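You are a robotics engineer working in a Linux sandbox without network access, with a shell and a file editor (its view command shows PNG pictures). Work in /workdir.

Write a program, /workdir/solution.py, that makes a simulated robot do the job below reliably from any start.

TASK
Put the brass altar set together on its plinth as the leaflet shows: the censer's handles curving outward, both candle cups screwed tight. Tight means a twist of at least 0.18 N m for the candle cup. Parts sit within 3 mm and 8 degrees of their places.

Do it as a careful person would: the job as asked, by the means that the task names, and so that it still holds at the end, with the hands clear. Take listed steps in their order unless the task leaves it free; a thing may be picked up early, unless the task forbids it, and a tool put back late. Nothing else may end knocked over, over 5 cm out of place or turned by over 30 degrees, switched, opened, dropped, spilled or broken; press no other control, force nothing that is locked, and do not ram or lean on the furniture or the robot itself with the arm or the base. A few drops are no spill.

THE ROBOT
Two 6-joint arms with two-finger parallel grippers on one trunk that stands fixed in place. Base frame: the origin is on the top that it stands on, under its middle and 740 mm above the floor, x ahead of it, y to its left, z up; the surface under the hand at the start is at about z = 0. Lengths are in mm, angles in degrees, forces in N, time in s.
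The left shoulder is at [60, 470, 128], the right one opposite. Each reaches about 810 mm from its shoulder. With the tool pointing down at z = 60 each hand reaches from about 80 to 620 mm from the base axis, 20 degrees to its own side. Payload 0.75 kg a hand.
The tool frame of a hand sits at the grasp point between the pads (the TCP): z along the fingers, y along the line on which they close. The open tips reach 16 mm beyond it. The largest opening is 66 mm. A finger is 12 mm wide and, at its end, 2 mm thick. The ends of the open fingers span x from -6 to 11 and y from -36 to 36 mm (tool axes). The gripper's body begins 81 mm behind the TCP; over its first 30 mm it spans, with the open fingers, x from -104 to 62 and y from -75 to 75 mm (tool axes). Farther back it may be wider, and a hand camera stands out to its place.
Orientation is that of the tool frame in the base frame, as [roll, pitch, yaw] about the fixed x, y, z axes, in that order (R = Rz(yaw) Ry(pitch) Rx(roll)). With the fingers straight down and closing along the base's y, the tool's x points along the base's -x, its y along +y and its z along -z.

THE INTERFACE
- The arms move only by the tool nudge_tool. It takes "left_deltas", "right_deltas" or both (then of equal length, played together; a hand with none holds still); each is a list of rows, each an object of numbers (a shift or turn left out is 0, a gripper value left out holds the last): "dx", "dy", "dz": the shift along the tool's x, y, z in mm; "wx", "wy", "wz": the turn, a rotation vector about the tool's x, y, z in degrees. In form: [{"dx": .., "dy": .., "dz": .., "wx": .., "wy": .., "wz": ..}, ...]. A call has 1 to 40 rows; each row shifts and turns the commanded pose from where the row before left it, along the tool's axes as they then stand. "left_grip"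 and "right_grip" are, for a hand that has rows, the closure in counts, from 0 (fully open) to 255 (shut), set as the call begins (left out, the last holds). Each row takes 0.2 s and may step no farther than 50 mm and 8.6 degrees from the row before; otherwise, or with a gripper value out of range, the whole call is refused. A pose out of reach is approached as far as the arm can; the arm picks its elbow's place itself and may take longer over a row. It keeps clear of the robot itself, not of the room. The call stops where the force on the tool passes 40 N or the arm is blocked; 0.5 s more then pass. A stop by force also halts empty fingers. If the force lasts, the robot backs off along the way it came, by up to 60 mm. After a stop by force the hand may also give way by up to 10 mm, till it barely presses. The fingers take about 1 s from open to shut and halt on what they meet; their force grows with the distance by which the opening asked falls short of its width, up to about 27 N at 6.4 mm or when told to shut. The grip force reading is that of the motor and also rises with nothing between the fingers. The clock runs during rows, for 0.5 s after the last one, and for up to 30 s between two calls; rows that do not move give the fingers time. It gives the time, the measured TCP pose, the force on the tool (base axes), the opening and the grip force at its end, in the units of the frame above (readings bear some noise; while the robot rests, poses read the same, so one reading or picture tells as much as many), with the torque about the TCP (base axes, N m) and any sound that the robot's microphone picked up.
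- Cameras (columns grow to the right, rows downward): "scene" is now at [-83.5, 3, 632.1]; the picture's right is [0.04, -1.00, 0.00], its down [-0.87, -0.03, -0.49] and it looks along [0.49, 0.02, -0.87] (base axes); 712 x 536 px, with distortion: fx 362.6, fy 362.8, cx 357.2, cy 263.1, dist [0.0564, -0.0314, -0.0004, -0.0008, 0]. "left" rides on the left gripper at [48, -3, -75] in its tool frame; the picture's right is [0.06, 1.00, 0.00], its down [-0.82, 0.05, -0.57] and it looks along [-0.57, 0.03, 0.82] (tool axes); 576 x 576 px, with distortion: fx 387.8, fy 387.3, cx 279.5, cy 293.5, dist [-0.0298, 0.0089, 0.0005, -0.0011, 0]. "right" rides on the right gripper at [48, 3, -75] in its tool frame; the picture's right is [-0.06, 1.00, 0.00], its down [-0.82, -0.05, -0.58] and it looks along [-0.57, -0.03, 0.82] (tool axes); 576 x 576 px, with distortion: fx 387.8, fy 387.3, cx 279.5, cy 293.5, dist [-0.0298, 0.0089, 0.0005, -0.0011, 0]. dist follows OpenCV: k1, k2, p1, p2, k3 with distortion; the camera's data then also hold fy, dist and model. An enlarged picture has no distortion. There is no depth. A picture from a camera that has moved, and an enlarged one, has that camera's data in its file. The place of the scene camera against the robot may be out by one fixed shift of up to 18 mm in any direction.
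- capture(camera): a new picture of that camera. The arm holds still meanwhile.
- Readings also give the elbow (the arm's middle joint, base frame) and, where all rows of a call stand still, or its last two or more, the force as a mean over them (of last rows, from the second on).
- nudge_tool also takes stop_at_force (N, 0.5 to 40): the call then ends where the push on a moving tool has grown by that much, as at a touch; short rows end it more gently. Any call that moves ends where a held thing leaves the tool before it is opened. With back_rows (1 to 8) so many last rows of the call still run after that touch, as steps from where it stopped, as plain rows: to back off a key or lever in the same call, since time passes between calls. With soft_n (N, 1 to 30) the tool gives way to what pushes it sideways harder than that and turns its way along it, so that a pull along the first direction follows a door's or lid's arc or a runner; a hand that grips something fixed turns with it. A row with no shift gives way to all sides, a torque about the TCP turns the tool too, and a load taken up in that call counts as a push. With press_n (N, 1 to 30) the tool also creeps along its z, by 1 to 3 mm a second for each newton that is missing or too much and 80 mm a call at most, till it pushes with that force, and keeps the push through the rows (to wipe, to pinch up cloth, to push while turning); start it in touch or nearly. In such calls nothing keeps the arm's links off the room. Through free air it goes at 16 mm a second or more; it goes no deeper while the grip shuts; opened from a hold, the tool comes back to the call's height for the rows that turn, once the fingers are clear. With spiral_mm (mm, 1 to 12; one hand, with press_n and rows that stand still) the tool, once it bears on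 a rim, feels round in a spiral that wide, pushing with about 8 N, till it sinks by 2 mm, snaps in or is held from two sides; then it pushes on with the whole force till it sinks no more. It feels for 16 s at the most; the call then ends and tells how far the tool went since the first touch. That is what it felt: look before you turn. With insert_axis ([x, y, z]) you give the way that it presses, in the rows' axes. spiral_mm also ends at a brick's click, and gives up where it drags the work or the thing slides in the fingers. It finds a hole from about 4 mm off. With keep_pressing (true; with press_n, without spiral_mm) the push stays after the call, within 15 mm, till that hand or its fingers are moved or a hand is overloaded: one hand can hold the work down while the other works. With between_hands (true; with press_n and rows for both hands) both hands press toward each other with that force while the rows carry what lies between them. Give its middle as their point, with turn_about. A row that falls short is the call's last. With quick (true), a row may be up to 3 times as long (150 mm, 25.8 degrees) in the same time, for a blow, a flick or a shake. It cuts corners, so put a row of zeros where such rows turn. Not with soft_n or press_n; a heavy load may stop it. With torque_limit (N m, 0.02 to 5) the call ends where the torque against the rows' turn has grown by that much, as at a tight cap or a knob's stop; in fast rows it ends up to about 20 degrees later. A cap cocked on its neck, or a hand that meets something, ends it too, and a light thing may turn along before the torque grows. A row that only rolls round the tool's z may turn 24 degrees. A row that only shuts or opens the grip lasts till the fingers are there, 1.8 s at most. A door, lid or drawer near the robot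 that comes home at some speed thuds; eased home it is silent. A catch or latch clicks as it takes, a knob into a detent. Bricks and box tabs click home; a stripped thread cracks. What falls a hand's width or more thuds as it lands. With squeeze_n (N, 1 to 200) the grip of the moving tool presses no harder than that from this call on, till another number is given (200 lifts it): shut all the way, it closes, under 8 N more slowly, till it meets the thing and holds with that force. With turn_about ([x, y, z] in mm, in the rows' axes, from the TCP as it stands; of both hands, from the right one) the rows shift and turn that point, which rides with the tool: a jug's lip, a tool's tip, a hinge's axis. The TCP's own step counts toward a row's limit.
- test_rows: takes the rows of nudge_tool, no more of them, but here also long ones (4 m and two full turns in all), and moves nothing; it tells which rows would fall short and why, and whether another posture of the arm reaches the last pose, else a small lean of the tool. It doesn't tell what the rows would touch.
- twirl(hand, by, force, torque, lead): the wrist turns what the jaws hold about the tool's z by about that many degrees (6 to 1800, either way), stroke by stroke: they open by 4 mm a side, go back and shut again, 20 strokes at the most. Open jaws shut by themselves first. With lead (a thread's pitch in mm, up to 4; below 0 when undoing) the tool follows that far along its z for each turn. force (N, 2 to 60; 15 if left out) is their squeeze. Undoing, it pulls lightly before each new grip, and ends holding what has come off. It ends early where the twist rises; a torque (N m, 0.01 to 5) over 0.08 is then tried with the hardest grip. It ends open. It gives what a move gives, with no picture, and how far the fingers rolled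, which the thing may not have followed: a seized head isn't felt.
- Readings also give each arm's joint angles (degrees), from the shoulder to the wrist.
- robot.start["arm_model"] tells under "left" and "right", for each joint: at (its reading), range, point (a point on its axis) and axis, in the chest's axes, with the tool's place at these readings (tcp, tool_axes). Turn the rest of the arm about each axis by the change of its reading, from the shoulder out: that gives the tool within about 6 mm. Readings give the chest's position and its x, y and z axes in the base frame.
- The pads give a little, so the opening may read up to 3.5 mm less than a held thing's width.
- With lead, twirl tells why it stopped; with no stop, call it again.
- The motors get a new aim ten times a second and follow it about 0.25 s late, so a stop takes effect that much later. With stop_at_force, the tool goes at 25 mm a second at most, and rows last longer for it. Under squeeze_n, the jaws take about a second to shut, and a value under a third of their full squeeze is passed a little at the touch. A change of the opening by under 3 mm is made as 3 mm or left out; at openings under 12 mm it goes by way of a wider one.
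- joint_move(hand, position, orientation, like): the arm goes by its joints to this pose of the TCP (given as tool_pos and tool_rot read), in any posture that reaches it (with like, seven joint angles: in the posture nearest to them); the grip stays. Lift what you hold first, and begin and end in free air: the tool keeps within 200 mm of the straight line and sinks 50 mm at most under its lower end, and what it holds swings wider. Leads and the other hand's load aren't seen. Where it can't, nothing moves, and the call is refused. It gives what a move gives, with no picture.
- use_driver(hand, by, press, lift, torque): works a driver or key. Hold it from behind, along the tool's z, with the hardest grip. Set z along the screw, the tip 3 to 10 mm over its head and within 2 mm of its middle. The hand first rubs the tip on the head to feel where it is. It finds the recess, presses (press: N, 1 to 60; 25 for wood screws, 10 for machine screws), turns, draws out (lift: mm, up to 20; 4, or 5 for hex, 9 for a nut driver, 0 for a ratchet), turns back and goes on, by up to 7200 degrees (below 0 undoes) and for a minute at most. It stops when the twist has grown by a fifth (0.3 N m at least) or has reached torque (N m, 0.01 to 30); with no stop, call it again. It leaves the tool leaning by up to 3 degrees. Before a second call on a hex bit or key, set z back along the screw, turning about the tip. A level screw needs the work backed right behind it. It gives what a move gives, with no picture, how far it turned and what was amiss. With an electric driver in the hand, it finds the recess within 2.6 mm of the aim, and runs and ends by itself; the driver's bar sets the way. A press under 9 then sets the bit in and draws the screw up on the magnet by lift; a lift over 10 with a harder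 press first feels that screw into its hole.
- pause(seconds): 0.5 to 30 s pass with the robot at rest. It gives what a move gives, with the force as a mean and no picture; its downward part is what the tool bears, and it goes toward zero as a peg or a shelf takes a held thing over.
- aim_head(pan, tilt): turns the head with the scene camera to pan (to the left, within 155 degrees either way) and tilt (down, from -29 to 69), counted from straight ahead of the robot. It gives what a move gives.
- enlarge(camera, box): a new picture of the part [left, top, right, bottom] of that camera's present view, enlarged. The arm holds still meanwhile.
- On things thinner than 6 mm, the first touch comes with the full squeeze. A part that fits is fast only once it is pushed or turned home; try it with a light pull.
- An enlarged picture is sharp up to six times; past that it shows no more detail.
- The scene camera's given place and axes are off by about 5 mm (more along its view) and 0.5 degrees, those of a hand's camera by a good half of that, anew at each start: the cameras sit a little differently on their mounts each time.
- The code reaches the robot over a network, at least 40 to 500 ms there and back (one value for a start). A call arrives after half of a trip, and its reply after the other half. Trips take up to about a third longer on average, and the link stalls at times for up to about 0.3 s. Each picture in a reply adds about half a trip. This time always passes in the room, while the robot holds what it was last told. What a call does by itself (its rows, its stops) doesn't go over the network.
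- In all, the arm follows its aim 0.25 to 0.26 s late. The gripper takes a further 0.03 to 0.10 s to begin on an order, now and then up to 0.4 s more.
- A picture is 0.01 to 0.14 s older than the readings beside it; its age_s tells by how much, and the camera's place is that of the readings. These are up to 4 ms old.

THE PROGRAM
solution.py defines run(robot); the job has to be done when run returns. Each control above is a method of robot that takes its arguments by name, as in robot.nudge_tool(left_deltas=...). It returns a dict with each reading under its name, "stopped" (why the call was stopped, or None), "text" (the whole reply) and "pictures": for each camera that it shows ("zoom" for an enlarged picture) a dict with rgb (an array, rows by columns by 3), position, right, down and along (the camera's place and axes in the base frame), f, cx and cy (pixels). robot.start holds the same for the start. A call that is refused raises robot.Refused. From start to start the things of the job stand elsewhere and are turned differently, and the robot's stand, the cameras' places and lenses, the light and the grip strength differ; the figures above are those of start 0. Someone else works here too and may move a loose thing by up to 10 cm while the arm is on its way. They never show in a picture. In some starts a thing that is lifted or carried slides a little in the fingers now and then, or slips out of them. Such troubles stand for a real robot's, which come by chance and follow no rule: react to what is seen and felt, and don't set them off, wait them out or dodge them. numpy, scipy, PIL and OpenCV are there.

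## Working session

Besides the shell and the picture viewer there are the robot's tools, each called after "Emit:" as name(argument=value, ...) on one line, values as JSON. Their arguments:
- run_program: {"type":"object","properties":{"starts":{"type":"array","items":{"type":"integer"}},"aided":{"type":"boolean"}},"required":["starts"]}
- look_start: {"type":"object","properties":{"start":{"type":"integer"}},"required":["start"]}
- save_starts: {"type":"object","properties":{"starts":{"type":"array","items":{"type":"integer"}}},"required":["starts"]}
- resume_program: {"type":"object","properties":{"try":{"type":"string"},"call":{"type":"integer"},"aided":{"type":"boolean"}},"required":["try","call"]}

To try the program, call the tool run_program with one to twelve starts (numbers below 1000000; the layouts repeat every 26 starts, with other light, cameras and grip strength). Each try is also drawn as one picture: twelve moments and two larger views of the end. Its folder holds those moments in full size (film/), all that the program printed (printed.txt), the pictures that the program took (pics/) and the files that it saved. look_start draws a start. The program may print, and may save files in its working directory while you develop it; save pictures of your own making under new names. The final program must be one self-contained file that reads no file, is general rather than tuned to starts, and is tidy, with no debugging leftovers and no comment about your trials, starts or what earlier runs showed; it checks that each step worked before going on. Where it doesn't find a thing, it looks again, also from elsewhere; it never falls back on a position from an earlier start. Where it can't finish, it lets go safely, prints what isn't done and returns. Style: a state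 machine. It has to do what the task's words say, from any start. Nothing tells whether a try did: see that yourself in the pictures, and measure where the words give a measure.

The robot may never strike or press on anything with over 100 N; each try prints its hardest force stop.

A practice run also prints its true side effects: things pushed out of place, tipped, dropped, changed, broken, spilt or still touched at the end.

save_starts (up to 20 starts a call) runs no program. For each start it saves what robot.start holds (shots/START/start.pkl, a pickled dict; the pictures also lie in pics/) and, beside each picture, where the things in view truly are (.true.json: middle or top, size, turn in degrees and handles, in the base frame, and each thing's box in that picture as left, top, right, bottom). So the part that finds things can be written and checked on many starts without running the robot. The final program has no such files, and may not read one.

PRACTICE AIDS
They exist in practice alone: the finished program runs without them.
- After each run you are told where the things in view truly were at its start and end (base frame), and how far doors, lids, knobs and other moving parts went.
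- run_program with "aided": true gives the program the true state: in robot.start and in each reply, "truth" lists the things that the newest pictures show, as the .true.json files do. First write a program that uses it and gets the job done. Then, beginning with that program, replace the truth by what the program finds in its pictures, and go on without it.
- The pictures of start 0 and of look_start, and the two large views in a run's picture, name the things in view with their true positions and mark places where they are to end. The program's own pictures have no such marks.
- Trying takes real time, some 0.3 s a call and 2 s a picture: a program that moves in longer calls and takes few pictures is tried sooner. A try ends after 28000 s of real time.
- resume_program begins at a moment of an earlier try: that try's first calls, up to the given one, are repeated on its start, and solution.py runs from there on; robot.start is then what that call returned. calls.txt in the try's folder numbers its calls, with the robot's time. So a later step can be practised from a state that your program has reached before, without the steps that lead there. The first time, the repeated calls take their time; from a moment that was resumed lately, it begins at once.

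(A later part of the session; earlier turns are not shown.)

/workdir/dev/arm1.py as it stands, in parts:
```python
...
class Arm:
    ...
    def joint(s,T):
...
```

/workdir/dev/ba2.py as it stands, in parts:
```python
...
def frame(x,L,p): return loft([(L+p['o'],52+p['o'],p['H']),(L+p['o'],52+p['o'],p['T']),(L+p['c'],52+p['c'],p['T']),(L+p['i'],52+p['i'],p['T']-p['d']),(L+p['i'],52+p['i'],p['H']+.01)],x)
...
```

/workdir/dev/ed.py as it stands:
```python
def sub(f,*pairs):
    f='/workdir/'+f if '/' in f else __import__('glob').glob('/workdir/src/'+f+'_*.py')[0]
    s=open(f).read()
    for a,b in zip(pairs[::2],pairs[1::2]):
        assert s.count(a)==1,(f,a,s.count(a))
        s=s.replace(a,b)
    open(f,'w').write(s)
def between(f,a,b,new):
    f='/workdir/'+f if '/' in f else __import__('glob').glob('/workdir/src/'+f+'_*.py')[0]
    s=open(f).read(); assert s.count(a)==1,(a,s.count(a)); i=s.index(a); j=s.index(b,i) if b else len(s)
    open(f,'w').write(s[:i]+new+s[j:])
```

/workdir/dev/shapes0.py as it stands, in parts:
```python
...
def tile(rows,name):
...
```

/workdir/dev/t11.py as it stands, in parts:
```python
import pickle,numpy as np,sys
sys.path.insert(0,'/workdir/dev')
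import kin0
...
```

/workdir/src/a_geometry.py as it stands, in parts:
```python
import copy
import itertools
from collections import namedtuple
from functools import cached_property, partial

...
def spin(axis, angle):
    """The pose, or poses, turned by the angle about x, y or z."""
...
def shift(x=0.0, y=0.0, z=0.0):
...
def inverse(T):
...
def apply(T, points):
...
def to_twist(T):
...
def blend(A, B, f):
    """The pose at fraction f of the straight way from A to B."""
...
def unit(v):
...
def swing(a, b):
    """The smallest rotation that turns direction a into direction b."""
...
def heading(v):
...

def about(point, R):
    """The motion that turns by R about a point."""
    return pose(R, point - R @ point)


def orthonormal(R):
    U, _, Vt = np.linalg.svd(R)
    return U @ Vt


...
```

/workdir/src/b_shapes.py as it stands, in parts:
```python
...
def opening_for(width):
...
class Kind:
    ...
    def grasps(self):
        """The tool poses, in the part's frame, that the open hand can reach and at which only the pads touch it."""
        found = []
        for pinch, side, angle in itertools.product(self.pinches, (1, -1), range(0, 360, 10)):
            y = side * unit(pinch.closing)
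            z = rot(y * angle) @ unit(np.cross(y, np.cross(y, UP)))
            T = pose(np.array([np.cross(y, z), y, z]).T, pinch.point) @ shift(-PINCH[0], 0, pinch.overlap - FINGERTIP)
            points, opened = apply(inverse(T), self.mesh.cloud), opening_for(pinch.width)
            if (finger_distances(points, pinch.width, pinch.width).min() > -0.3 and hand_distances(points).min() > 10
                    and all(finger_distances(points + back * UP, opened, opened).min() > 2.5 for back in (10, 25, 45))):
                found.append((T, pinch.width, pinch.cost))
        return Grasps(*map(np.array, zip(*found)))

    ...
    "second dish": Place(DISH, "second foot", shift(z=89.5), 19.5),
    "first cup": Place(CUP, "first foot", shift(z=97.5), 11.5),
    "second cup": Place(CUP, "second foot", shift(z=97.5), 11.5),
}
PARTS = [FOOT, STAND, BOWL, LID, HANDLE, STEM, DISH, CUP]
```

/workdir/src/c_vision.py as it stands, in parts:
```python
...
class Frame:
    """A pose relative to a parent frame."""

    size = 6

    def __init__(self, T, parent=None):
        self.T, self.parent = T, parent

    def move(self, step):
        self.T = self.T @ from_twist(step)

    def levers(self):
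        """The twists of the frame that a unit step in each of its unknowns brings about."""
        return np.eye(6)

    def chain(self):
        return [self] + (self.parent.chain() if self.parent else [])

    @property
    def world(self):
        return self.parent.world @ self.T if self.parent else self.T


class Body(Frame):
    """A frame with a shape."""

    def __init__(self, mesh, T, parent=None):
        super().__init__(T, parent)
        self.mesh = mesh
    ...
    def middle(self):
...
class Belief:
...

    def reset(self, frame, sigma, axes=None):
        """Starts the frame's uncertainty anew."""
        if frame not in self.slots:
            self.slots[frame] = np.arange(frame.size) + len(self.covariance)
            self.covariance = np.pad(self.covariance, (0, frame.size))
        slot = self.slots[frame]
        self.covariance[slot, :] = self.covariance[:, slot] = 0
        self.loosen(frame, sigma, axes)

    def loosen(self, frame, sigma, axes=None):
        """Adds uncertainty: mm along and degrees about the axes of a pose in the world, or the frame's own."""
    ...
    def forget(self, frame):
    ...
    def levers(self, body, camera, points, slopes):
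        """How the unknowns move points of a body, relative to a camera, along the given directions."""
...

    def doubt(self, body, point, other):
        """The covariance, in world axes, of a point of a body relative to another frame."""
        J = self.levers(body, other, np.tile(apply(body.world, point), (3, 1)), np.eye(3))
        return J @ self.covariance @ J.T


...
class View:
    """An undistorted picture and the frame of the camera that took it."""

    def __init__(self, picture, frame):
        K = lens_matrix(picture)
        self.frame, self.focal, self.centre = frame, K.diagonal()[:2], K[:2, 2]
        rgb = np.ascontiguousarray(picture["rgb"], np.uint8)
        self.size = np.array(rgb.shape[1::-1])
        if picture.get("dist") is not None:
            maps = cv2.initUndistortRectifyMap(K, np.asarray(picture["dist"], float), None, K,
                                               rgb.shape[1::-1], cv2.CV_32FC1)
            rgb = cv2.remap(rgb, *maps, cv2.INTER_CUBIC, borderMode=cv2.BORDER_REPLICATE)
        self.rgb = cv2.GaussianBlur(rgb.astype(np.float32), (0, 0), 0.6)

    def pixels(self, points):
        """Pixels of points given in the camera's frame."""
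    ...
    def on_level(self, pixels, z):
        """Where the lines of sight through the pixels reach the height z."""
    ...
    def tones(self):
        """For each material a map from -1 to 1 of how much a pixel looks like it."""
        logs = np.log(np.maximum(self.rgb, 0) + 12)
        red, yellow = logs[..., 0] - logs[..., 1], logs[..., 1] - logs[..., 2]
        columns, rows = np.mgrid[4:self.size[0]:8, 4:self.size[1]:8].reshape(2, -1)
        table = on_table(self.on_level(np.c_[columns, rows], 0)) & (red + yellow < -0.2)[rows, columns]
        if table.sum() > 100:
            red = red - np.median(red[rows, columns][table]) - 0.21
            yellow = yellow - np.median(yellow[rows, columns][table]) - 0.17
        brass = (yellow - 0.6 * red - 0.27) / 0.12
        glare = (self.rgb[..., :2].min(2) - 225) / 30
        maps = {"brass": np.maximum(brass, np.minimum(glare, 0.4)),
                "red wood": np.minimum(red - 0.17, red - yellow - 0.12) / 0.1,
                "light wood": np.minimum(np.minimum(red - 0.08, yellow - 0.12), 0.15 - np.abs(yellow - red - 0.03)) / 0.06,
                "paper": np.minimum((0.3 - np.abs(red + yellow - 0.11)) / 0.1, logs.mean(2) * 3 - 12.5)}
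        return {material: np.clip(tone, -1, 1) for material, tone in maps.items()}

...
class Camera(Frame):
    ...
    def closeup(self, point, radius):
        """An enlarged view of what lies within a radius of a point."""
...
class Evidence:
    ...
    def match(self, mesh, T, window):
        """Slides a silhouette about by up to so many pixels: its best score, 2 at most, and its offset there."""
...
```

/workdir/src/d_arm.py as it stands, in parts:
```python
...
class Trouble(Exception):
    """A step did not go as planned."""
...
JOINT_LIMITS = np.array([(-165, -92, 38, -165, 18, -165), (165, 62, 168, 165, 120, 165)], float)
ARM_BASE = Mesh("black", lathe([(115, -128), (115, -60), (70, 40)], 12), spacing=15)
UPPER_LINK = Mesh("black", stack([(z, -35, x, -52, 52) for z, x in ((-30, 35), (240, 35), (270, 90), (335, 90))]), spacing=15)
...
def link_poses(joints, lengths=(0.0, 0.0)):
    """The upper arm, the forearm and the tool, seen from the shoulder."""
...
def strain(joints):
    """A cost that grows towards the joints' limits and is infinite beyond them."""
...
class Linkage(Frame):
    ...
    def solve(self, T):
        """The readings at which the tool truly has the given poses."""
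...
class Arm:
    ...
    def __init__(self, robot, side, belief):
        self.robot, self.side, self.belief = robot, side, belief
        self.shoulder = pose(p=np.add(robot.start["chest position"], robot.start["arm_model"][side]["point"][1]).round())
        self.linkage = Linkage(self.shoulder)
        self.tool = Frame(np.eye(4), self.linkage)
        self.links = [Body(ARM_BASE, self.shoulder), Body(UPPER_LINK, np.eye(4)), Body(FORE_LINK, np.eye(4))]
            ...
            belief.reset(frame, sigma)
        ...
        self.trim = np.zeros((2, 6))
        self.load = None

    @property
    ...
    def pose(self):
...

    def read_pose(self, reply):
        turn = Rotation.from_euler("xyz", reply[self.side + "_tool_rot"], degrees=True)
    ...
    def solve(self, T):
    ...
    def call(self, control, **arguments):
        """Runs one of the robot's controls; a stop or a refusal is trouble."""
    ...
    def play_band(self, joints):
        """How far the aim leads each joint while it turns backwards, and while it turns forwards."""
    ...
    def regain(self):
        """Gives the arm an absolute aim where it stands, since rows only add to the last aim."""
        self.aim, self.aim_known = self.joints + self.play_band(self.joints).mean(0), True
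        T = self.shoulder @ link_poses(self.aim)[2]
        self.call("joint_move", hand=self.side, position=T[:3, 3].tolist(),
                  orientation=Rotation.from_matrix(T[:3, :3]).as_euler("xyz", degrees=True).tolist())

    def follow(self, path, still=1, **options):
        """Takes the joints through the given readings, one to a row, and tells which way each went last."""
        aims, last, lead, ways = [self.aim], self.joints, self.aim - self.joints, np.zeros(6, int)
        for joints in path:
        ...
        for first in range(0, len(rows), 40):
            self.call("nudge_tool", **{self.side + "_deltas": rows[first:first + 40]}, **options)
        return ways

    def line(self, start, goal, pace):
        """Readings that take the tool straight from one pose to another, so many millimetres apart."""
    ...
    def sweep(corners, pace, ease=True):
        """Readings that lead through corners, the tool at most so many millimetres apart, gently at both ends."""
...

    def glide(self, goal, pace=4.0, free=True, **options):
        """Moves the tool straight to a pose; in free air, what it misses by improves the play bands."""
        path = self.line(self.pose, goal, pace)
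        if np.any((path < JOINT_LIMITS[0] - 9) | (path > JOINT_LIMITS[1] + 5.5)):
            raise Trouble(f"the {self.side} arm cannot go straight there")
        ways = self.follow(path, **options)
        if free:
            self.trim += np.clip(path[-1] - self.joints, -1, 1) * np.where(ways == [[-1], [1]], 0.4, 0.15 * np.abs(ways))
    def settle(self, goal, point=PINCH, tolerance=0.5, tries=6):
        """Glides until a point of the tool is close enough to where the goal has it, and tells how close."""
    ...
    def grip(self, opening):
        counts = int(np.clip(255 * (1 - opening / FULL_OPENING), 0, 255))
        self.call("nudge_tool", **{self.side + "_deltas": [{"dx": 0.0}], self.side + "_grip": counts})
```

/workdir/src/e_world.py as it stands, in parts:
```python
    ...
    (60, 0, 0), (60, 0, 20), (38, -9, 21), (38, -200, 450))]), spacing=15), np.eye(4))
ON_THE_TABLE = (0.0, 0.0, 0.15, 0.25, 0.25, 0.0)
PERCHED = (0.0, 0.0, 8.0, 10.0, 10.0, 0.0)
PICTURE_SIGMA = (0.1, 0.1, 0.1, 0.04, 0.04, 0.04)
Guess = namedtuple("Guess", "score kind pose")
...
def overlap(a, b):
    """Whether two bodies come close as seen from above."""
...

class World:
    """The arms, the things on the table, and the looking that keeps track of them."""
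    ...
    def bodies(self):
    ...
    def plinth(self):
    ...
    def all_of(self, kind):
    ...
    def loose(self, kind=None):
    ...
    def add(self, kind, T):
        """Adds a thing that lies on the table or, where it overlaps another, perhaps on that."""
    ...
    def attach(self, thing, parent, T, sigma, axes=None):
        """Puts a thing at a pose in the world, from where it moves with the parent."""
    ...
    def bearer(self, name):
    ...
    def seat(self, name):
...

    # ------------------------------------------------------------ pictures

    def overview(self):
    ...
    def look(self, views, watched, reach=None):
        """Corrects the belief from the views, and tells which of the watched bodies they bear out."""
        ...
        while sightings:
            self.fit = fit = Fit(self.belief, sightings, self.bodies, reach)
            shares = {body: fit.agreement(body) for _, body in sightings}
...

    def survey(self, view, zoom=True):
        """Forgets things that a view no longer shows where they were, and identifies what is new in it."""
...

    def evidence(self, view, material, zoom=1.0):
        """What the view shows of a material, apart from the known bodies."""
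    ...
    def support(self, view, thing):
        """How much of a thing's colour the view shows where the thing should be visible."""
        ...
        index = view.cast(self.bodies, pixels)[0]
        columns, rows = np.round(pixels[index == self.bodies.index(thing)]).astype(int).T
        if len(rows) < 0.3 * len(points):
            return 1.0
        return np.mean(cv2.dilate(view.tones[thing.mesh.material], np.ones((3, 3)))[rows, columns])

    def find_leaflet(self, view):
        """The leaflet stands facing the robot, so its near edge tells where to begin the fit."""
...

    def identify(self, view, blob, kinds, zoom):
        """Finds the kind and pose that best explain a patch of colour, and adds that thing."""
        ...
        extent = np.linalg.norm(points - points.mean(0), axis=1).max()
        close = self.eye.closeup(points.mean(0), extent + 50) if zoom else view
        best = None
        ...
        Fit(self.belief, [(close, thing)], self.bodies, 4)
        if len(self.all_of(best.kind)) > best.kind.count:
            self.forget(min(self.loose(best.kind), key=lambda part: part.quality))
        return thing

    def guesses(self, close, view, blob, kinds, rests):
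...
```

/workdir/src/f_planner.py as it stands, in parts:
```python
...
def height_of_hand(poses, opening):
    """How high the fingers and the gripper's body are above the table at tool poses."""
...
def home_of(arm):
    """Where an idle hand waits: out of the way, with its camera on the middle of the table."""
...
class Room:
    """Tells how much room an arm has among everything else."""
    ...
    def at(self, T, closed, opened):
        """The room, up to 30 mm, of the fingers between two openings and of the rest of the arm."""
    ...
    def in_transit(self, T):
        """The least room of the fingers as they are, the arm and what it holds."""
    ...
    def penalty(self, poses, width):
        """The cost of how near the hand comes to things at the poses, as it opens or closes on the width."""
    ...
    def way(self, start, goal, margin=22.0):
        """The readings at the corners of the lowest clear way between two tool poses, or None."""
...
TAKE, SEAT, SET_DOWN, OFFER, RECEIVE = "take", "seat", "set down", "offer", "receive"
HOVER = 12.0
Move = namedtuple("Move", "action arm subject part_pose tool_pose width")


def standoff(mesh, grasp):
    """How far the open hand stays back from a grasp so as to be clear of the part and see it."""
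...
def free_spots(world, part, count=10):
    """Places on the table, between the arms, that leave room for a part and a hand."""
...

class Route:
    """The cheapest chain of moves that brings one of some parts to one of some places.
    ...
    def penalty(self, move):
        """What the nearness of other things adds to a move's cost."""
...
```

```bash
cd /workdir; cp -r src old/src_ctx4; cat > /tmp/e1.py <<'E'
import sys; sys.path.insert(0,'/workdir/dev')
from ed import *
between('a','def about(','def orthonormal','')
sub('a','import itertools\n','import itertools\n')
sub('b','''    "first cup": Place(CUP, "first foot", shift(z=97.5), 11.5),
    "second cup": Place(CUP, "second foot", shift(z=97.5), 11.5),
}''','''    "first cup": Place(CUP, "first foot", shift(z=100.4), 8.6),
    "second cup": Place(CUP, "second foot", shift(z=100.4), 8.6),
}
# A cup's seat is where its thread begins; screwed tight, it sits this much lower.
THREAD = 2.9''')
sub('c','''        self.frame, self.focal, self.centre = frame, K.diagonal()[:2], K[:2, 2]
''','''        self.camera = self.frame = camera
        self.focal, self.centre = K.diagonal()[:2], K[:2, 2]
''','''    """An undistorted picture and the frame of the camera that took it."""

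    def __init__(self, picture, frame):''','''    """An undistorted picture, the camera that took it and the frame from which it was taken."""

    def __init__(self, picture, camera):''',
'''                "paper": np.minimum(''','''                "grey": (0.22 - np.abs(red + yellow - 0.11)) / 0.1,
                "paper": np.minimum(''',
'''    def doubt(self, body, point, other):
        """The covariance, in world axes, of a point of a body relative to another frame."""
        J = self.levers(body, other, np.tile(apply(body.world, point), (3, 1)), np.eye(3))
        return J @ self.covariance @ J.T
''','''    def doubt(self, body, other):
        """How far a body may be from where it is taken to be, relative to another frame."""
        J = self.levers(body, other, np.tile(body.middle, (3, 1)), np.eye(3))
        return np.sqrt(np.linalg.eigvalsh(J @ self.covariance @ J.T)[-1])
''')
sub('d','''ARM_BASE =''','''JOINT_STOPS = JOINT_LIMITS + [[-9], [5.5]]
ARM_BASE =''',
'''        self.load = None
''','''        self.load, self.shut = None, False
''',
'''        self.aim, self.aim_known = self.joints + self.play_band(self.joints).mean(0), True
        T = self.shoulder @ link_poses(self.aim)[2]
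        self.call("joint_move", hand=self.side, position=T[:3, 3].tolist(),
                  orientation=Rotation.from_matrix(T[:3, :3]).as_euler("xyz", degrees=True).tolist())
''','''        self.aim = self.joints + self.play_band(self.joints).mean(0)
        T = self.shoulder @ link_poses(self.aim)[2]
        with suppress(Trouble):
            self.call("joint_move", hand=self.side, position=T[:3, 3].tolist(), like=self.reply[self.side + "_joint angles"],
                      orientation=Rotation.from_matrix(T[:3, :3]).as_euler("xyz", degrees=True).tolist())
        self.aim_known = True
''',
'''    def follow(self, path, still=1, **options):
        """Takes the joints through the given readings, one to a row, and tells which way each went last."""
''','''    def follow(self, path, still=1):
        """Takes the joints through the given readings, one to a row, and tells which way each went last."""
        if not self.aim_known:
            self.regain()
''',
'''rows[first:first + 40]}, **options)
''','''rows[first:first + 40]})
        if gap(*link_poses(np.array([self.joints, last]))[2])[0] > 25:
            self.aim_known = False
            raise Trouble(f"the {self.side} arm has not followed its way")
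''',
'''    def glide(self, goal, pace=4.0, free=True, **options):''','''    def can_glide(self, start, goal):
        path = self.line(start, goal, 5)
        return np.all((path > JOINT_STOPS[0]) & (path < JOINT_STOPS[1]))

    def backed(self, T, distance):
        """The tool pose drawn back along the fingers, by the distance or as far as the joints allow."""
        poses = (T @ shift(z=-back) for back in np.arange(distance, 0, -8))
        return next((goal for goal in poses if self.can_glide(T, goal)), T)

    def glide(self, goal, pace=4.0, free=True):''',
'''        path = self.line(self.pose, goal, pace)
        if np.any((path < JOINT_LIMITS[0] - 9) | (path > JOINT_LIMITS[1] + 5.5)):
            raise Trouble(f"the {self.side} arm cannot go straight there")
        ways = self.follow(path, **options)
''','''        if not self.can_glide(blend(self.pose, goal, 0.8), goal):
            raise Trouble(f"the {self.side} arm cannot go straight there")
        path = self.line(self.pose, goal, pace)
        ways = self.follow(path)
''',
'''        counts = int(np.clip(255 * (1 - opening / FULL_OPENING), 0, 255))
''','''        counts, self.shut = int(np.clip(255 * (1 - opening / FULL_OPENING), 0, 255)), opening == 0
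''',
'''    def read_pose(self, reply):''','''    @property
    def pinching(self):
        return self.shut and self.opening > 2

    @property
    def twist(self):
        """The torque that resists a clockwise turn about the vertical, from its share in the wrist's last joint."""
        return np.dot(self.reply[self.side + "_torque"], self.pose[:3, 2]) / self.pose[2, 2]

    def read_pose(self, reply):''')
sub('a','from functools','from contextlib import suppress\nfrom functools')

# ---- world
sub('e','''ON_THE_TABLE = (0.0''','''PLINTH_TOP = 26.0
ON_THE_TABLE = (0.0''',
'''PICTURE_SIGMA =''','''SHOVED_SIGMA = (35.0, 35.0, 0.0, 0.0, 0.0, 6.0)
NUDGED_SIGMA = (0.4, 0.4, 0.0, 0.0, 0.0, 0.1)
RATTLE_SIGMA = (0.25, 0.25, 0.1, 0.2, 0.2, 0.4)
PICTURE_SIGMA =''',
'''class World:''','''def nearest_copy(kind, wanted, present):
    """The pose that looks like the wanted one and takes the least turn from the present one."""
    if kind.round:
        return pose(swing(present[:3, 2], wanted[:3, 2]) @ present[:3, :3], wanted[:3, 3])
    copies = wanted @ kind.copies
    return copies[np.argmin(gap(copies, present)[1])]


class World:''',
'''    # ------------------------------------------------------------ pictures
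''','''    def open_places(self, kind):
        """The empty places for a kind of part whose bearers are there."""
        return [name for name, place in PLACES.items() if place.kind is kind and name not in self.seated
                and self.plinth and place.bearer in (None, *self.seated)]

    def offset(self, name, part):
        """The shift and the turn of a part from a seat."""
        return to_twist(inverse(nearest_copy(part.kind, self.seat(name), part.world)) @ part.world)

    def sits(self, name, part):
        """Whether a part is properly in a seat."""
        offset = self.offset(name, part)
        height = offset[2] + np.clip(-offset[2], 0, THREAD * (part.kind is CUP))
        return np.hypot(*offset[:2]) < 2.5 and abs(height) < 2 and np.linalg.norm(offset[3:]) < 6.5

    def engaged(self, part):
        """How far a part has to rise to be free of the seat that it may be in."""
        offsets = {name: self.offset(name, part) for name in self.open_places(part.kind)}
        return max([0] + [PLACES[name].depth - offset[2] for name, offset in offsets.items() if np.hypot(*offset[:2]) < 12])

    def take_in(self, name, part):
        self.attach(part, self.bearer(name), part.world, np.multiply(RATTLE_SIGMA, 2))
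        self.seated[name] = part

    def rattle(self):
        """Allows for the little that the plinth and what is on it may have moved."""
        for thing in [self.plinth, *self.seated.values()]:
            self.belief.loosen(thing, RATTLE_SIGMA if thing.parent else NUDGED_SIGMA)

    # ------------------------------------------------------------ pictures
''',
'''            self.fit = fit = Fit(''','''            fit = Fit(''')
between('e','    def survey(self','    def evidence(','''    def survey(self, view):
        """Identifies what is new in a view."""
        if not self.all_of(LEAFLET):
            self.find_leaflet(view)
        for kind in (PLINTH, BLOCK):
            for blob in [] if self.all_of(kind) else self.evidence(view, kind.mesh.material).blobs(600)[:2]:
                if self.identify(view, blob, [kind]):
                    break
        tried = []
        for _ in range(30):
            blobs = [blob for blob in self.evidence(view, "brass").blobs(150)
                     if not any(np.abs(blob.mean(0) - pixel).max() < 2 for pixel in tried)]
            if not blobs or all(len(self.all_of(kind)) >= kind.count for kind in PARTS):
                break
            tried.append(blobs[0].mean(0))
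            part = self.identify(view, blobs[0], PARTS)
            for name in self.open_places(part.kind) if part else []:
                if self.sits(name, part):
                    self.take_in(name, part)

    def drop_vanished(self, view):
        """Forgets the loose things that a view no longer shows where they were, and tells which."""
        vanished = [thing for thing in self.loose() + self.all_of(BLOCK) if self.support(view, thing) < 0.4]
        for thing in vanished:
            self.forget(thing)
        return vanished

    def follow_plinth(self, view):
        """Makes sure of the plinth's place, in case it has been moved."""
        for sigma in (NUDGED_SIGMA, SHOVED_SIGMA):
            self.belief.loosen(self.plinth, sigma)
            if self.plinth in self.look([view], [self.plinth, *self.seated.values()]):
                return
        self.forget(self.plinth)

''')
sub('e','''        columns, rows = np.round(pixels[index == self.bodies.index(thing)]).astype(int).T
        if len(rows) < 0.3 * len(points):
            return 1.0
        return np.mean(cv2.dilate(view.tones[thing.mesh.material], np.ones((3, 3)))[rows, columns])
''','''        columns, rows = np.round(pixels[index == self.bodies.index(thing)]).astype(int).T
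        tones = cv2.dilate(view.tones[thing.mesh.material], np.ones((3, 3)))[rows, columns]
        tones = tones[(tones > 0) | (view.tones["grey"][rows, columns] < 0)]
        return tones.mean() if len(tones) > 0.3 * len(points) else 1.0
''',
'def identify(self, view, blob, kinds, zoom):','def identify(self, view, blob, kinds):',
'close = self.eye.closeup(points.mean(0), extent + 50) if zoom else view','close = view.camera.closeup(points.mean(0), extent + 50)',
'''        if len(self.all_of(best.kind)) > best.kind.count:
            self.forget(min(self.loose(best.kind), key=lambda part: part.quality))
        return thing
''','''        if len(self.all_of(best.kind)) > best.kind.count:
            self.forget(min(self.loose(best.kind), key=lambda part: part.quality))
        return thing if thing in self.things else None
''',
'''        found = []
        for kind in kinds:
            for rest in getattr(kind, rests):
                height = apply(rest, kind.mesh.middle)[2]
''','''        over_plinth = self.plinth and np.all(np.abs(
            apply(inverse(self.plinth.world), view.on_level(blob.mean(0), PLINTH_TOP + 10))) < PLINTH.mesh.high + 15)
        found = []
        for kind in kinds:
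            found += [Guess(evidence.match(kind.mesh, T, 3 * scale)[0], kind, T) for T in map(self.seat, self.open_places(kind))]
            for rest, floor in itertools.product(getattr(kind, rests), (0, PLINTH_TOP) if over_plinth else (0,)):
                rest = shift(z=floor) @ rest
                height = apply(rest, kind.mesh.middle)[2]
''')

# ---- planner
sub('f','''def standoff(''','''Stroke = namedtuple("Stroke", "arm grasp first last")


def standoff(''')
sub('f','''Move = namedtuple("Move", "action arm subject part_pose tool_pose width")


Stroke''','''Move = namedtuple("Move", "action arm subject part_pose tool_pose width")
Stroke''',
'''class Route:''','''def way_to_let_go(world, arm):
    """A move that sets the held part down as it hangs, or None."""
    room, part, moves = Room(world, arm), arm.load, []
    for spot, yaw in itertools.product(free_spots(world, part), range(0, 360, 30)):
        T = spin("z", yaw) @ arm.pose
        fingers, hand = height_of_hand(T, opening_for(arm.opening))
        lowest = min(apply(T @ part.T, part.mesh.vertices)[:, 2].min(), fingers - 2, hand - 9)
        T = shift(*spot - apply(T @ part.T, part.mesh.middle)[:2], -lowest) @ T
        cost = strain(arm.solve(np.array([T, shift(z=25) @ T]))).max() + room.penalty([T], arm.opening)
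        moves.append((cost, Move(SET_DOWN, arm, None, T @ part.T, T, arm.opening)))
    cost, move = min(moves, key=lambda pair: pair[0], default=(np.inf, None))
    return move if np.isfinite(cost) else None


def best_stroke(world, cup):
    """The arm, the grasp and the range of clockwise turns that do best for screwing a cup on, or None."""
    point, width = CUP.pinches[0].point, CUP.pinches[0].width
    grasps = [pose(p=np.negative(point)) @ T for T in CUP.grasps.poses if T[2, 2] < -0.6 and T[1, 1] > 0]
    turns, best, best_merit = np.arange(720, 0, -10), None, 0
    for arm, other in itertools.permutations(world.arms):
        room = Room(world, arm, [cup] + other.bodies[1:])
        for grasp in grasps:
            tools = pose(p=apply(cup.world, point)) @ spin("z", turns[:36]) @ grasp
            rooms = (room.at(T, width, opening_for(width)) if cost < 1.3 else (0, 0)
                     for T, cost in zip(tools, strain(arm.solve(tools))))
            free = [fingers > 6 and hand > 14 for fingers, hand in rooms] * 2
            for clear, run in itertools.groupby(zip(free, turns), key=lambda pair: pair[0]):
                run = [turn for _, turn in run][:25]
                merit = clear * (run[0] - run[-1]) * grasp[2, 2] ** 2
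                if merit > best_merit and run[0] - run[-1] >= 30:
                    best, best_merit = Stroke(arm, grasp, run[0], run[-1]), merit
    return best


class Route:''')
E
python /tmp/e1.py
cat > src/g_machine.py <<'E'
from f_planner import *


# ---------------------------------------------------------------- the job

HELD_SIGMA = np.array([2.5, 0.5, 2.5, 1.5, 4.0, 3.0])
RELEASED_SIGMA = np.array([1.0, 1.0, 2.0, 1.5, 1.5, 2.0])
UNWATCHED_SIGMA = (2.0, 2.0, 0.0, 0.0, 0.0, 3.0)
# The twist, in N m, by which a tight cup resists more than one that still runs on its thread.
TIGHT = 0.185
PATIENCE = 30
HEAD_AHEAD = (8, 58)
HEAD_TURNS = [(45, 58), (-40, 58), (0, 69), (0, 42)]
TABLE_PATCHES = [(430, 200), (430, -120), (200, 180), (200, -150), (520, 20), (380, 430), (380, -400)]


class Assembly:
    """The state machine: each state is a method that returns the next one."""

    def __init__(self, robot):
        self.robot, self.world = robot, World(robot)
        self.arm = self.part = self.place = self.stroke = None
        self.moves, self.shunned, self.twists, self.tight = [], [], [], set()
        self.stops = [(arm, *stop) for arm in self.world.arms for stop in ((430, 5, 0), (370, 10, 50), (330, 0, -50))]
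        self.progress = self.tries = self.searches = self.attempts = 0
        self.just_surveyed = False

    def run(self):
        state = self.begin
        while state:
            state = self.step(state)

    def step(self, state):
        """Runs a state; whatever goes wrong in it leads to recovery, while patience lasts."""
        try:
            return state()
        except Exception as trouble:
            print(f"Trouble in '{state.__name__}': {trouble}")
            self.tries += 1
            return self.recover if self.tries < PATIENCE + 5 else self.report

    # ------------------------------------------------------------ moving

    def other(self, arm):
        return self.world.arms[arm is self.world.arms[0]]

    def travel(self, arm, goal):
        room = Room(self.world, arm)
        ways = [room.way(arm.pose, goal)]
        if ways[0] is None:
            ways = [room.way(arm.pose, home_of(arm)), room.way(home_of(arm), goal)]
        if None in ways:
            raise Trouble(f"no clear way for the {arm.side} arm")
        legs = [arm.sweep(leg, 30) for corners in ways for leg in zip(corners, corners[1:])]
        arm.follow(np.vstack(legs), still=2)

    def park(self, *arms):
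        for arm in sorted(arms, key=lambda arm: arm.load is not None):
            if gap(arm.pose, home_of(arm))[0] > 60:
                self.travel(arm, home_of(arm))

    def point_camera(self, arm, target, distance, lean=0, roll=0):
        """Takes the hand to where its camera sees a point a little above the fingers."""
        goals = []
        for more in (0, 10, 20, 35):
            T = spin("z", heading(target - arm.shoulder[:3, 3])) @ spin("y", 180 - lean - more) @ spin("z", roll)
            goals.append(pose(p=target - apply(T @ arm.camera.T, distance * unit((0, -0.15, 1)))) @ T)
        self.park(self.other(arm))
        self.travel(arm, min(goals, key=lambda T: strain(arm.solve(T))))

    def lower(self, tool_at, depth):
        """Lowers the held part until it gets no further; tool_at gives the tool's pose for a height of the part."""
        arm, stalls = self.arm, 0
        height = (arm.pose - tool_at(0))[2, 3]
        while stalls < 2 and height > 0.8:
            step = 10 if 12 < height < depth - 8 and not stalls else 4
            arm.glide(tool_at(max(height - step, -0.5 - stalls)), 2.5, free=False)
            last, height = height, (arm.pose - tool_at(0))[2, 3]
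            stalls = stalls + 1 if last - height < 0.5 else 0

    # ------------------------------------------------------------ holding

    def shut_on(self, arm, width):
        arm.grip(0)
        if not (arm.pinching and -4.5 < arm.opening - width < 2):
            raise Trouble(f"the fingers have not closed on the {self.part.kind.name}")

    def hold(self, arm):
        self.arm, arm.load = arm, self.part
        self.world.attach(self.part, arm.tool, self.part.world, HELD_SIGMA, arm.pose @ pose(p=PINCH))

    def allow_slide(self, scale):
        self.world.belief.loosen(self.part, HELD_SIGMA * scale, self.arm.pose @ pose(p=PINCH))

    def find_in_hand(self):
        """Finds the held part in the hand's picture, also where it has slid or swung between the pads."""
        part, held, view = self.part, self.part.T, self.arm.camera.view()
        for scale, angle in [(1, 0)] + [(2.5, angle) for angle in (0, 20, -20, 45, -45, 70, -70)] * self.arm.pinching:
            part.T = pose(p=PINCH) @ spin("y", angle) @ pose(p=-PINCH) @ held
            self.world.belief.reset(part, HELD_SIGMA * scale, self.arm.pose @ pose(p=PINCH))
            if part in self.world.look([view], [part]):
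                return
        part.T = held
        raise Trouble(f"the {part.kind.name} is not seen in the hand")

    def tool_for(self, wanted):
        """The tool pose that gives the held part a pose."""
        return nearest_copy(self.part.kind, wanted, self.part.world) @ inverse(self.part.T)

    def tool_over(self, height):
        """The tool pose that holds the part at a height over its seat, a little aside if the middle keeps failing."""
        aside = 0.55 * np.sqrt(max(self.attempts - 1, 0)) * np.exp(2.4j * self.attempts)
        return self.tool_for(self.world.seat(self.place) @ shift(aside.real, aside.imag, height))

    def tool_on_cup(self, turn, press=0.0):
        return pose(p=apply(self.part.world, CUP.pinches[0].point) - UP * press) @ spin("z", turn) @ self.stroke.grasp

    def look_at_seat(self):
        """Looks from three sides at the part near its place, and tells how far it is from its seat."""
        world, part = self.world, self.part
        world.rattle()
        point = part.world[:3, 3] + UP * min(part.mesh.middle[2], 20) / 2
        radius = max(part.mesh.radius + 15, 60)
        views = [self.arm.camera.view()] + [c.closeup(point, radius) for c in (world.eye, self.other(self.arm).camera)]
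        watched = dict.fromkeys([part, world.plinth, *world.seated.values()])
        seen = world.look(views, watched)
        if part not in seen:
            world.belief.loosen(part, RELEASED_SIGMA * 2.5)
            seen = world.look(views, watched)
        for thing in (part, world.bearer(self.place)):
            if thing not in seen:
                raise Trouble(f"the {thing.kind.name} is not where it should be")
        return world.offset(self.place, part)

    def undone(self):
        """The places that are empty, and those whose cups are not tight."""
        seated = self.world.seated
        return [name for name, place in PLACES.items()
                if name not in seated or place.kind is CUP and seated[name] not in self.tight]

    # ------------------------------------------------------------ states: getting to know the table

    def begin(self):
        for arm in self.world.arms:
            arm.follow(arm.sweep([arm.joints, *arm.line(arm.pose, home_of(arm), 100)], 30), still=2)
            for opening in (20, FULL_OPENING):
                arm.grip(opening)
                self.world.look([arm.camera.view()], arm.fingers[:2], 20)
        return self.survey

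    def survey(self):
        """Brings what is known of the table up to date, with both arms out of the way."""
        world = self.world
        self.park(*world.arms)
        self.robot.aim_head(pan=HEAD_AHEAD[0], tilt=HEAD_AHEAD[1])
        view = world.overview()
        if world.plinth:
            world.follow_plinth(view)
        world.drop_vanished(view)
        world.survey(view)
        self.just_surveyed = True
        return self.calibrate if self.stops and world.plinth else self.choose

    def calibrate(self):
        """Looks at the table from several postures, which shows the errors of the arms and the cameras."""
        world = self.world
        arm, *stop = self.stops.pop(0)
        self.point_camera(arm, world.plinth.middle + (0, np.sign(arm.shoulder[1, 3]) * 60, 0), *stop)
        world.look([arm.camera.view()], [world.plinth] + world.all_of(BLOCK) + world.loose())
        if self.stops:
            return self.calibrate
        for leaflet in world.all_of(LEAFLET):
            world.forget(leaflet)
        return self.survey

    def search(self):
        """Looks for what is missing from one more place: first with the head, then with the hands."""
        world = self.world
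        for part in [part for part in world.loose() if part.quality < 0.8 and not self.searches]:
            world.forget(part)
        turn = self.searches % (len(HEAD_TURNS) + len(TABLE_PATCHES))
        self.searches += 1
        if turn < len(HEAD_TURNS):
            self.park(*world.arms)
            self.robot.aim_head(pan=HEAD_TURNS[turn][0], tilt=HEAD_TURNS[turn][1])
            world.survey(world.overview())
        else:
            x, y = TABLE_PATCHES[turn - len(HEAD_TURNS)]
            arm = world.arms[y < 0]
            self.point_camera(arm, np.array([x, y, 0]), 400)
            world.survey(arm.camera.view())
            world.survey(world.overview())
        return self.survey

    def choose(self):
        """Plans the next step of the leaflet."""
        world, undone = self.world, self.undone()
        if len(PLACES) - len(undone) > self.progress:
            self.progress, self.tries, self.searches, self.shunned = len(PLACES) - len(undone), 0, 0, []
        self.tries += 1
        if any(arm.load for arm in world.arms):
            return self.decide
        if not undone:
            return self.inspect
        if self.tries > PATIENCE:
            return self.finish
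        kind = PLACES[undone[0]].kind
        self.place = next((name for name in undone if name in world.seated), None)
        if self.place and kind is CUP:
            return self.reach_for_cup
        if not world.plinth or not world.loose(kind):
            return self.search
        in_the_way = [part for part in world.loose(kind) if overlap(part, world.plinth)]
        for parts in filter(None, (in_the_way, world.loose(kind))):
            self.moves = Route(world, parts, world.open_places(kind), self.shunned).moves
            if self.moves:
                return self.reach
        for part in world.loose(kind):
            world.forget(part)
        return self.search

    # ------------------------------------------------------------ states: taking a part

    def reach(self):
        """Brings the open hand before the part, and makes sure that all is still as planned."""
        world, move = self.world, self.moves[0]
        self.arm, self.part = arm, part = move.arm, move.subject
        grasp, doubt = inverse(part.world) @ move.tool_pose, world.belief.doubt(part, arm.camera)
        self.park(self.other(arm))
        self.travel(arm, arm.backed(move.tool_pose, standoff(part.mesh, grasp) + 40 * (doubt > 4)))
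        arm.grip(opening_for(move.width))
        just_surveyed, self.just_surveyed = self.just_surveyed, False
        if not just_surveyed and world.drop_vanished(world.overview()):
            return self.survey
        world.belief.loosen(part, UNWATCHED_SIGMA, pose(p=part.middle))
        if part not in world.look([arm.camera.view(), world.eye.closeup(part.middle, part.mesh.radius + 30)], [part]):
            world.forget(part)
            return self.survey
        distance, angle = gap(part.world @ grasp, move.tool_pose)
        self.moves[0] = move._replace(part_pose=part.world, tool_pose=part.world @ grasp)
        return self.grasp if distance < 4 and angle < 6 and doubt <= 4 or self.tries > PATIENCE / 2 else self.choose

    def grasp(self):
        arm, part, move = self.arm, self.part, self.moves[0]
        arm.glide(arm.backed(move.tool_pose, standoff(part.mesh, inverse(part.world) @ move.tool_pose) - FINGERTIP), 6)
        arm.glide(move.tool_pose, 5)
        arm.settle(move.tool_pose, tolerance=0.8, tries=3)
        self.shut_on(arm, move.width)
        self.hold(arm)
        arm.glide(shift(z=max(25, self.world.engaged(part) + 8)) @ arm.pose, 6)
        self.find_in_hand()
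        return self.decide

    def decide(self):
        """Plans on from the way in which the part is really held."""
        world, part = self.world, self.part
        places = world.open_places(part.kind) if self.tries < PATIENCE else []
        self.moves = places and Route(world, [part], places, self.shunned).moves or [way_to_let_go(world, self.arm)]
        if self.moves[0] is None:
            self.moves = []
            raise Trouble(f"there is no way to go on with the {part.kind.name}")
        return {SEAT: self.carry, SET_DOWN: self.set_down, OFFER: self.hand_over}[self.moves[0].action]

    def set_down(self):
        world, arm, part, move = self.world, self.arm, self.part, self.moves[0]
        self.park(self.other(arm))
        self.travel(arm, shift(z=25) @ move.tool_pose)
        with suppress(Trouble):
            self.find_in_hand()
        rest = nearest_copy(part.kind, move.part_pose, part.world)
        goal = self.tool_for(rest)
        fingers, hand = height_of_hand(goal, opening_for(move.width))
        self.lower(lambda height: shift(z=height + max(0, 1 - fingers, 6 - hand)) @ goal, 8)
        arm.grip(opening_for(move.width))
        arm.load = None
        world.attach(part, None, rest, np.add(ON_THE_TABLE, UNWATCHED_SIGMA), pose(p=part.middle))
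        arm.glide(arm.backed(arm.pose, standoff(part.mesh, inverse(rest) @ arm.pose)), 6)
        if part in world.look([arm.camera.view()], [part]):
            return self.choose
        world.forget(part)
        return self.survey

    def hand_over(self):
        world, part, (offer, receive) = self.world, self.part, self.moves[:2]
        giver, taker = offer.arm, receive.arm
        grasp = inverse(nearest_copy(part.kind, offer.part_pose, offer.tool_pose @ part.T)) @ receive.tool_pose
        self.park(taker)
        self.travel(giver, offer.tool_pose)
        self.find_in_hand()
        taker.grip(opening_for(receive.width))
        self.travel(taker, taker.backed(part.world @ grasp, 50))
        self.allow_slide(0.2)
        if part not in world.look([taker.camera.view(), giver.camera.view()], [part]):
            raise Trouble(f"the {part.kind.name} is not where it is offered")
        taker.glide(part.world @ grasp, 5)
        taker.settle(part.world @ grasp, tolerance=0.7, tries=4)
        self.shut_on(taker, receive.width)
        giver.load = None
        self.hold(taker)
        giver.grip(opening_for(offer.width))
        giver.glide(giver.backed(giver.pose, 50), 6)
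        self.park(giver)
        self.find_in_hand()
        return self.decide

    # ------------------------------------------------------------ states: seating a part

    def carry(self):
        move = self.moves[0]
        self.place, self.attempts = move.subject, 0
        self.park(self.other(self.arm))
        self.travel(self.arm, shift(z=PLACES[self.place].depth + HOVER) @ move.tool_pose)
        self.allow_slide(1)
        return self.align

    def align(self):
        """Brings the part just over its seat, until one more look no longer changes what is known."""
        depth = PLACES[self.place].depth
        for _ in range(5):
            self.allow_slide(0.2)
            before = self.world.offset(self.place, self.part)
            after = self.look_at_seat()
            distance, angle = gap(self.tool_over(0), self.moves[0].tool_pose)
            if distance > 12 or angle > 12:
                return self.choose
            near = after[2] < depth + 9 and np.abs(after - before).max() < 1.5
            self.arm.settle(self.tool_over(depth + (3.5 if near else 6)), self.part.T[:3, 3], 0.4 if near else 1.0)
            if near:
                return self.insert
        raise Trouble(f"the {self.part.kind.name} does not keep still")

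    def insert(self):
        depth = PLACES[self.place].depth
        self.lower(self.tool_over, depth)
        self.allow_slide(0.4)
        height = self.look_at_seat()[2]
        self.attempts += 1
        if height < min(depth - 3.5, 2.5) or height < depth - 4 and self.attempts > 2:
            return self.release
        if self.attempts > 12:
            raise Trouble(f"the {self.part.kind.name} does not go in")
        if height < depth - 4:
            self.arm.glide(self.tool_over(height + 1.5), free=False)
            return self.insert
        self.arm.glide(shift(z=max(depth + 5 - height, 3)) @ self.arm.pose, free=False)
        return self.align

    def release(self):
        """Lets go, draws back and checks that the part has stayed in its seat."""
        world, arm, part, name = self.world, self.arm, self.part, self.place
        arm.grip(opening_for(self.moves[0].width))
        arm.load, self.moves = None, []
        world.attach(part, None, nearest_copy(part.kind, world.seat(name), part.world), RELEASED_SIGMA)
        arm.glide(arm.backed(arm.pose, standoff(part.mesh, inverse(part.world) @ arm.pose)), 6)
        self.look_at_seat()
        if world.sits(name, part):
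            world.take_in(name, part)
        return self.choose

    # ------------------------------------------------------------ states: screwing a cup tight

    def reach_for_cup(self):
        self.part, self.moves, self.twists, self.attempts = self.world.seated[self.place], [], [], 0
        self.stroke = best_stroke(self.world, self.part)
        if self.stroke is None:
            raise Trouble("neither hand can turn the cup")
        self.arm = arm = self.stroke.arm
        self.park(self.other(arm))
        self.travel(arm, arm.backed(self.tool_on_cup(self.stroke.first), 45))
        arm.grip(opening_for(CUP.pinches[0].width))
        self.look_at_seat()
        arm.glide(self.tool_on_cup(self.stroke.first), 5)
        return self.screw

    def screw(self):
        """One stroke: grips the cup, turns it step by step while feeling the twist, and lets go."""
        arm, cup, stroke, width = self.arm, self.part, self.stroke, CUP.pinches[0].width
        self.world.belief.loosen(cup, RELEASED_SIGMA * 0.3)
        self.look_at_seat()
        arm.settle(self.tool_on_cup(stroke.first), tolerance=0.7, tries=3)
        self.shut_on(arm, width)
        turn, gripped, rise, felt = stroke.first, arm.opening, TIGHT / 2, []
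        while turn > stroke.last and arm.opening > gripped - 0.7 and (rise < TIGHT or len(felt) < 3):
            turn -= 3 if rise > TIGHT / 4 else 9
            arm.follow(arm.solve(self.tool_on_cup(turn, 0.8)[None]))
            felt.append(arm.twist)
            running = np.clip(np.median(self.twists + felt), 0.02, 0.09)
            rise = np.mean(felt[-3:]) - running
        self.twists += felt
        arm.grip(opening_for(width))
        if rise >= TIGHT and len(felt) >= 3:
            return self.leave_cup
        self.attempts += 1
        if len(self.twists) > 600 or self.attempts > 70:
            raise Trouble("the cup does not get tight")
        arm.follow(arm.solve(np.array([self.tool_on_cup(back) for back in np.r_[turn:stroke.first:7, stroke.first]])))
        return self.screw

    def leave_cup(self):
        """A cup that resists and has sunk by the length of its thread is tight."""
        self.arm.glide(self.arm.backed(self.arm.pose, 45), 6)
        self.world.belief.loosen(self.part, RELEASED_SIGMA * 0.5)
        if self.look_at_seat()[2] > -THREAD / 2:
            raise Trouble("the cup resists before it is down")
        self.tight.add(self.part)
        return self.choose

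    # ------------------------------------------------------------ states: trouble and the end

    def recover(self):
        """Frees the hands from whatever they were at, and finds out what they still hold."""
        world = self.world
        self.shunned += self.moves[:1]
        self.moves = []
        for arm in world.arms:
            arm.regain()
            if arm.load and not arm.pinching:
                world.forget(arm.load)
                arm.load = None
            if arm.pinching and not arm.load:
                arm.grip(opening_for(arm.opening))
            if not arm.load and Room(world, arm).in_transit(arm.pose) < 15:
                with suppress(Trouble):
                    arm.glide(arm.backed(arm.pose, 50), 6)
        if self.arm and self.arm.load:
            with suppress(Trouble):
                self.arm.glide(shift(z=world.engaged(self.part) + 12) @ self.arm.pose, free=False)
                self.find_in_hand()
        elif self.part in world.loose():
            world.forget(self.part)
        return self.survey

    def inspect(self):
        """Checks the whole set once more from where the hands are clear of it."""
        world = self.world
        self.park(*world.arms)
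        world.rattle()
        views = [camera.closeup(world.plinth.middle + UP * 70, 200) for camera in (world.eye, *(a.camera for a in world.arms))]
        seen = world.look(views, [world.plinth, *world.seated.values()])
        for name, part in world.seated.items():
            if part not in seen or not world.sits(name, part):
                print(f"Not borne out by the last look: {name}")
        return self.report

    def finish(self):
        self.park(*self.world.arms)
        return self.report

    def report(self):
        print("Not done: " + ", ".join(self.undone()) if self.undone() else "The altar set is together.")
        return None


def run(robot):
    Assembly(robot).run()
E
python - <<'E'
import sys; sys.path.insert(0,'/workdir/dev')
from ed import *
sub('c','''    def reset(self, frame, sigma, axes=None):''','''    def reset(self, frame, sigma, axes=None):''')
E
cat dev/t20.py
```

```text
from u import *
from e_world import *
class Fake:
    Refused=Exception
        s.start,s.log=pickle.load(open(path+'/log.pkl','rb')); s.n=0
    def capture(s,camera): return [r for n,k,r in s.log if n=='capture' and k['camera']==camera][0]
    def enlarge(s,camera,box):
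        s.n+=1
        return min([(np.abs(np.array(k['box'])-box).sum(),i,r) for i,(n,k,r) in enumerate(s.log) if n=='enlarge'])[2]
def report(w,truth):
    E=[]
    for o in truth:
        k=BY[o['name']]; c=w.all_of(k)
        if not c: print('MISSING',o['name']); continue
        t=min(c,key=lambda t:np.linalg.norm(t.middle-o['centre'])); T=truth_pose(o)
        ang=min(gap(T@C,t.world)[1] for C in k.copies) if not k.round else angle_between(T[:3,2],t.world[:3,2])
        print(f"{k.name[:16]:16s} q {t.quality:.2f} err {t.middle-o['centre']} ang {ang:.1f}")
if __name__=='__main__':
  ims=[]
  for p in sys.argv[1:]:
    r=Fake(p); w=World(r)
    for a in w.arms: a.take([x for n,k,x in r.log if n=='aim_head'][-1])
    t=time.time(); v=w.overview(); w.survey(v); print(time.time()-t,r.n,len(w.things))
    report(w,pickle.load(open(p+'/truth.pkl','rb')))
    ims.append(draw(v,w.bodies,scale=2))
  sheet([i[:800,200:1300] for i in ims],'/tmp/x.png',2,900,.73)
```

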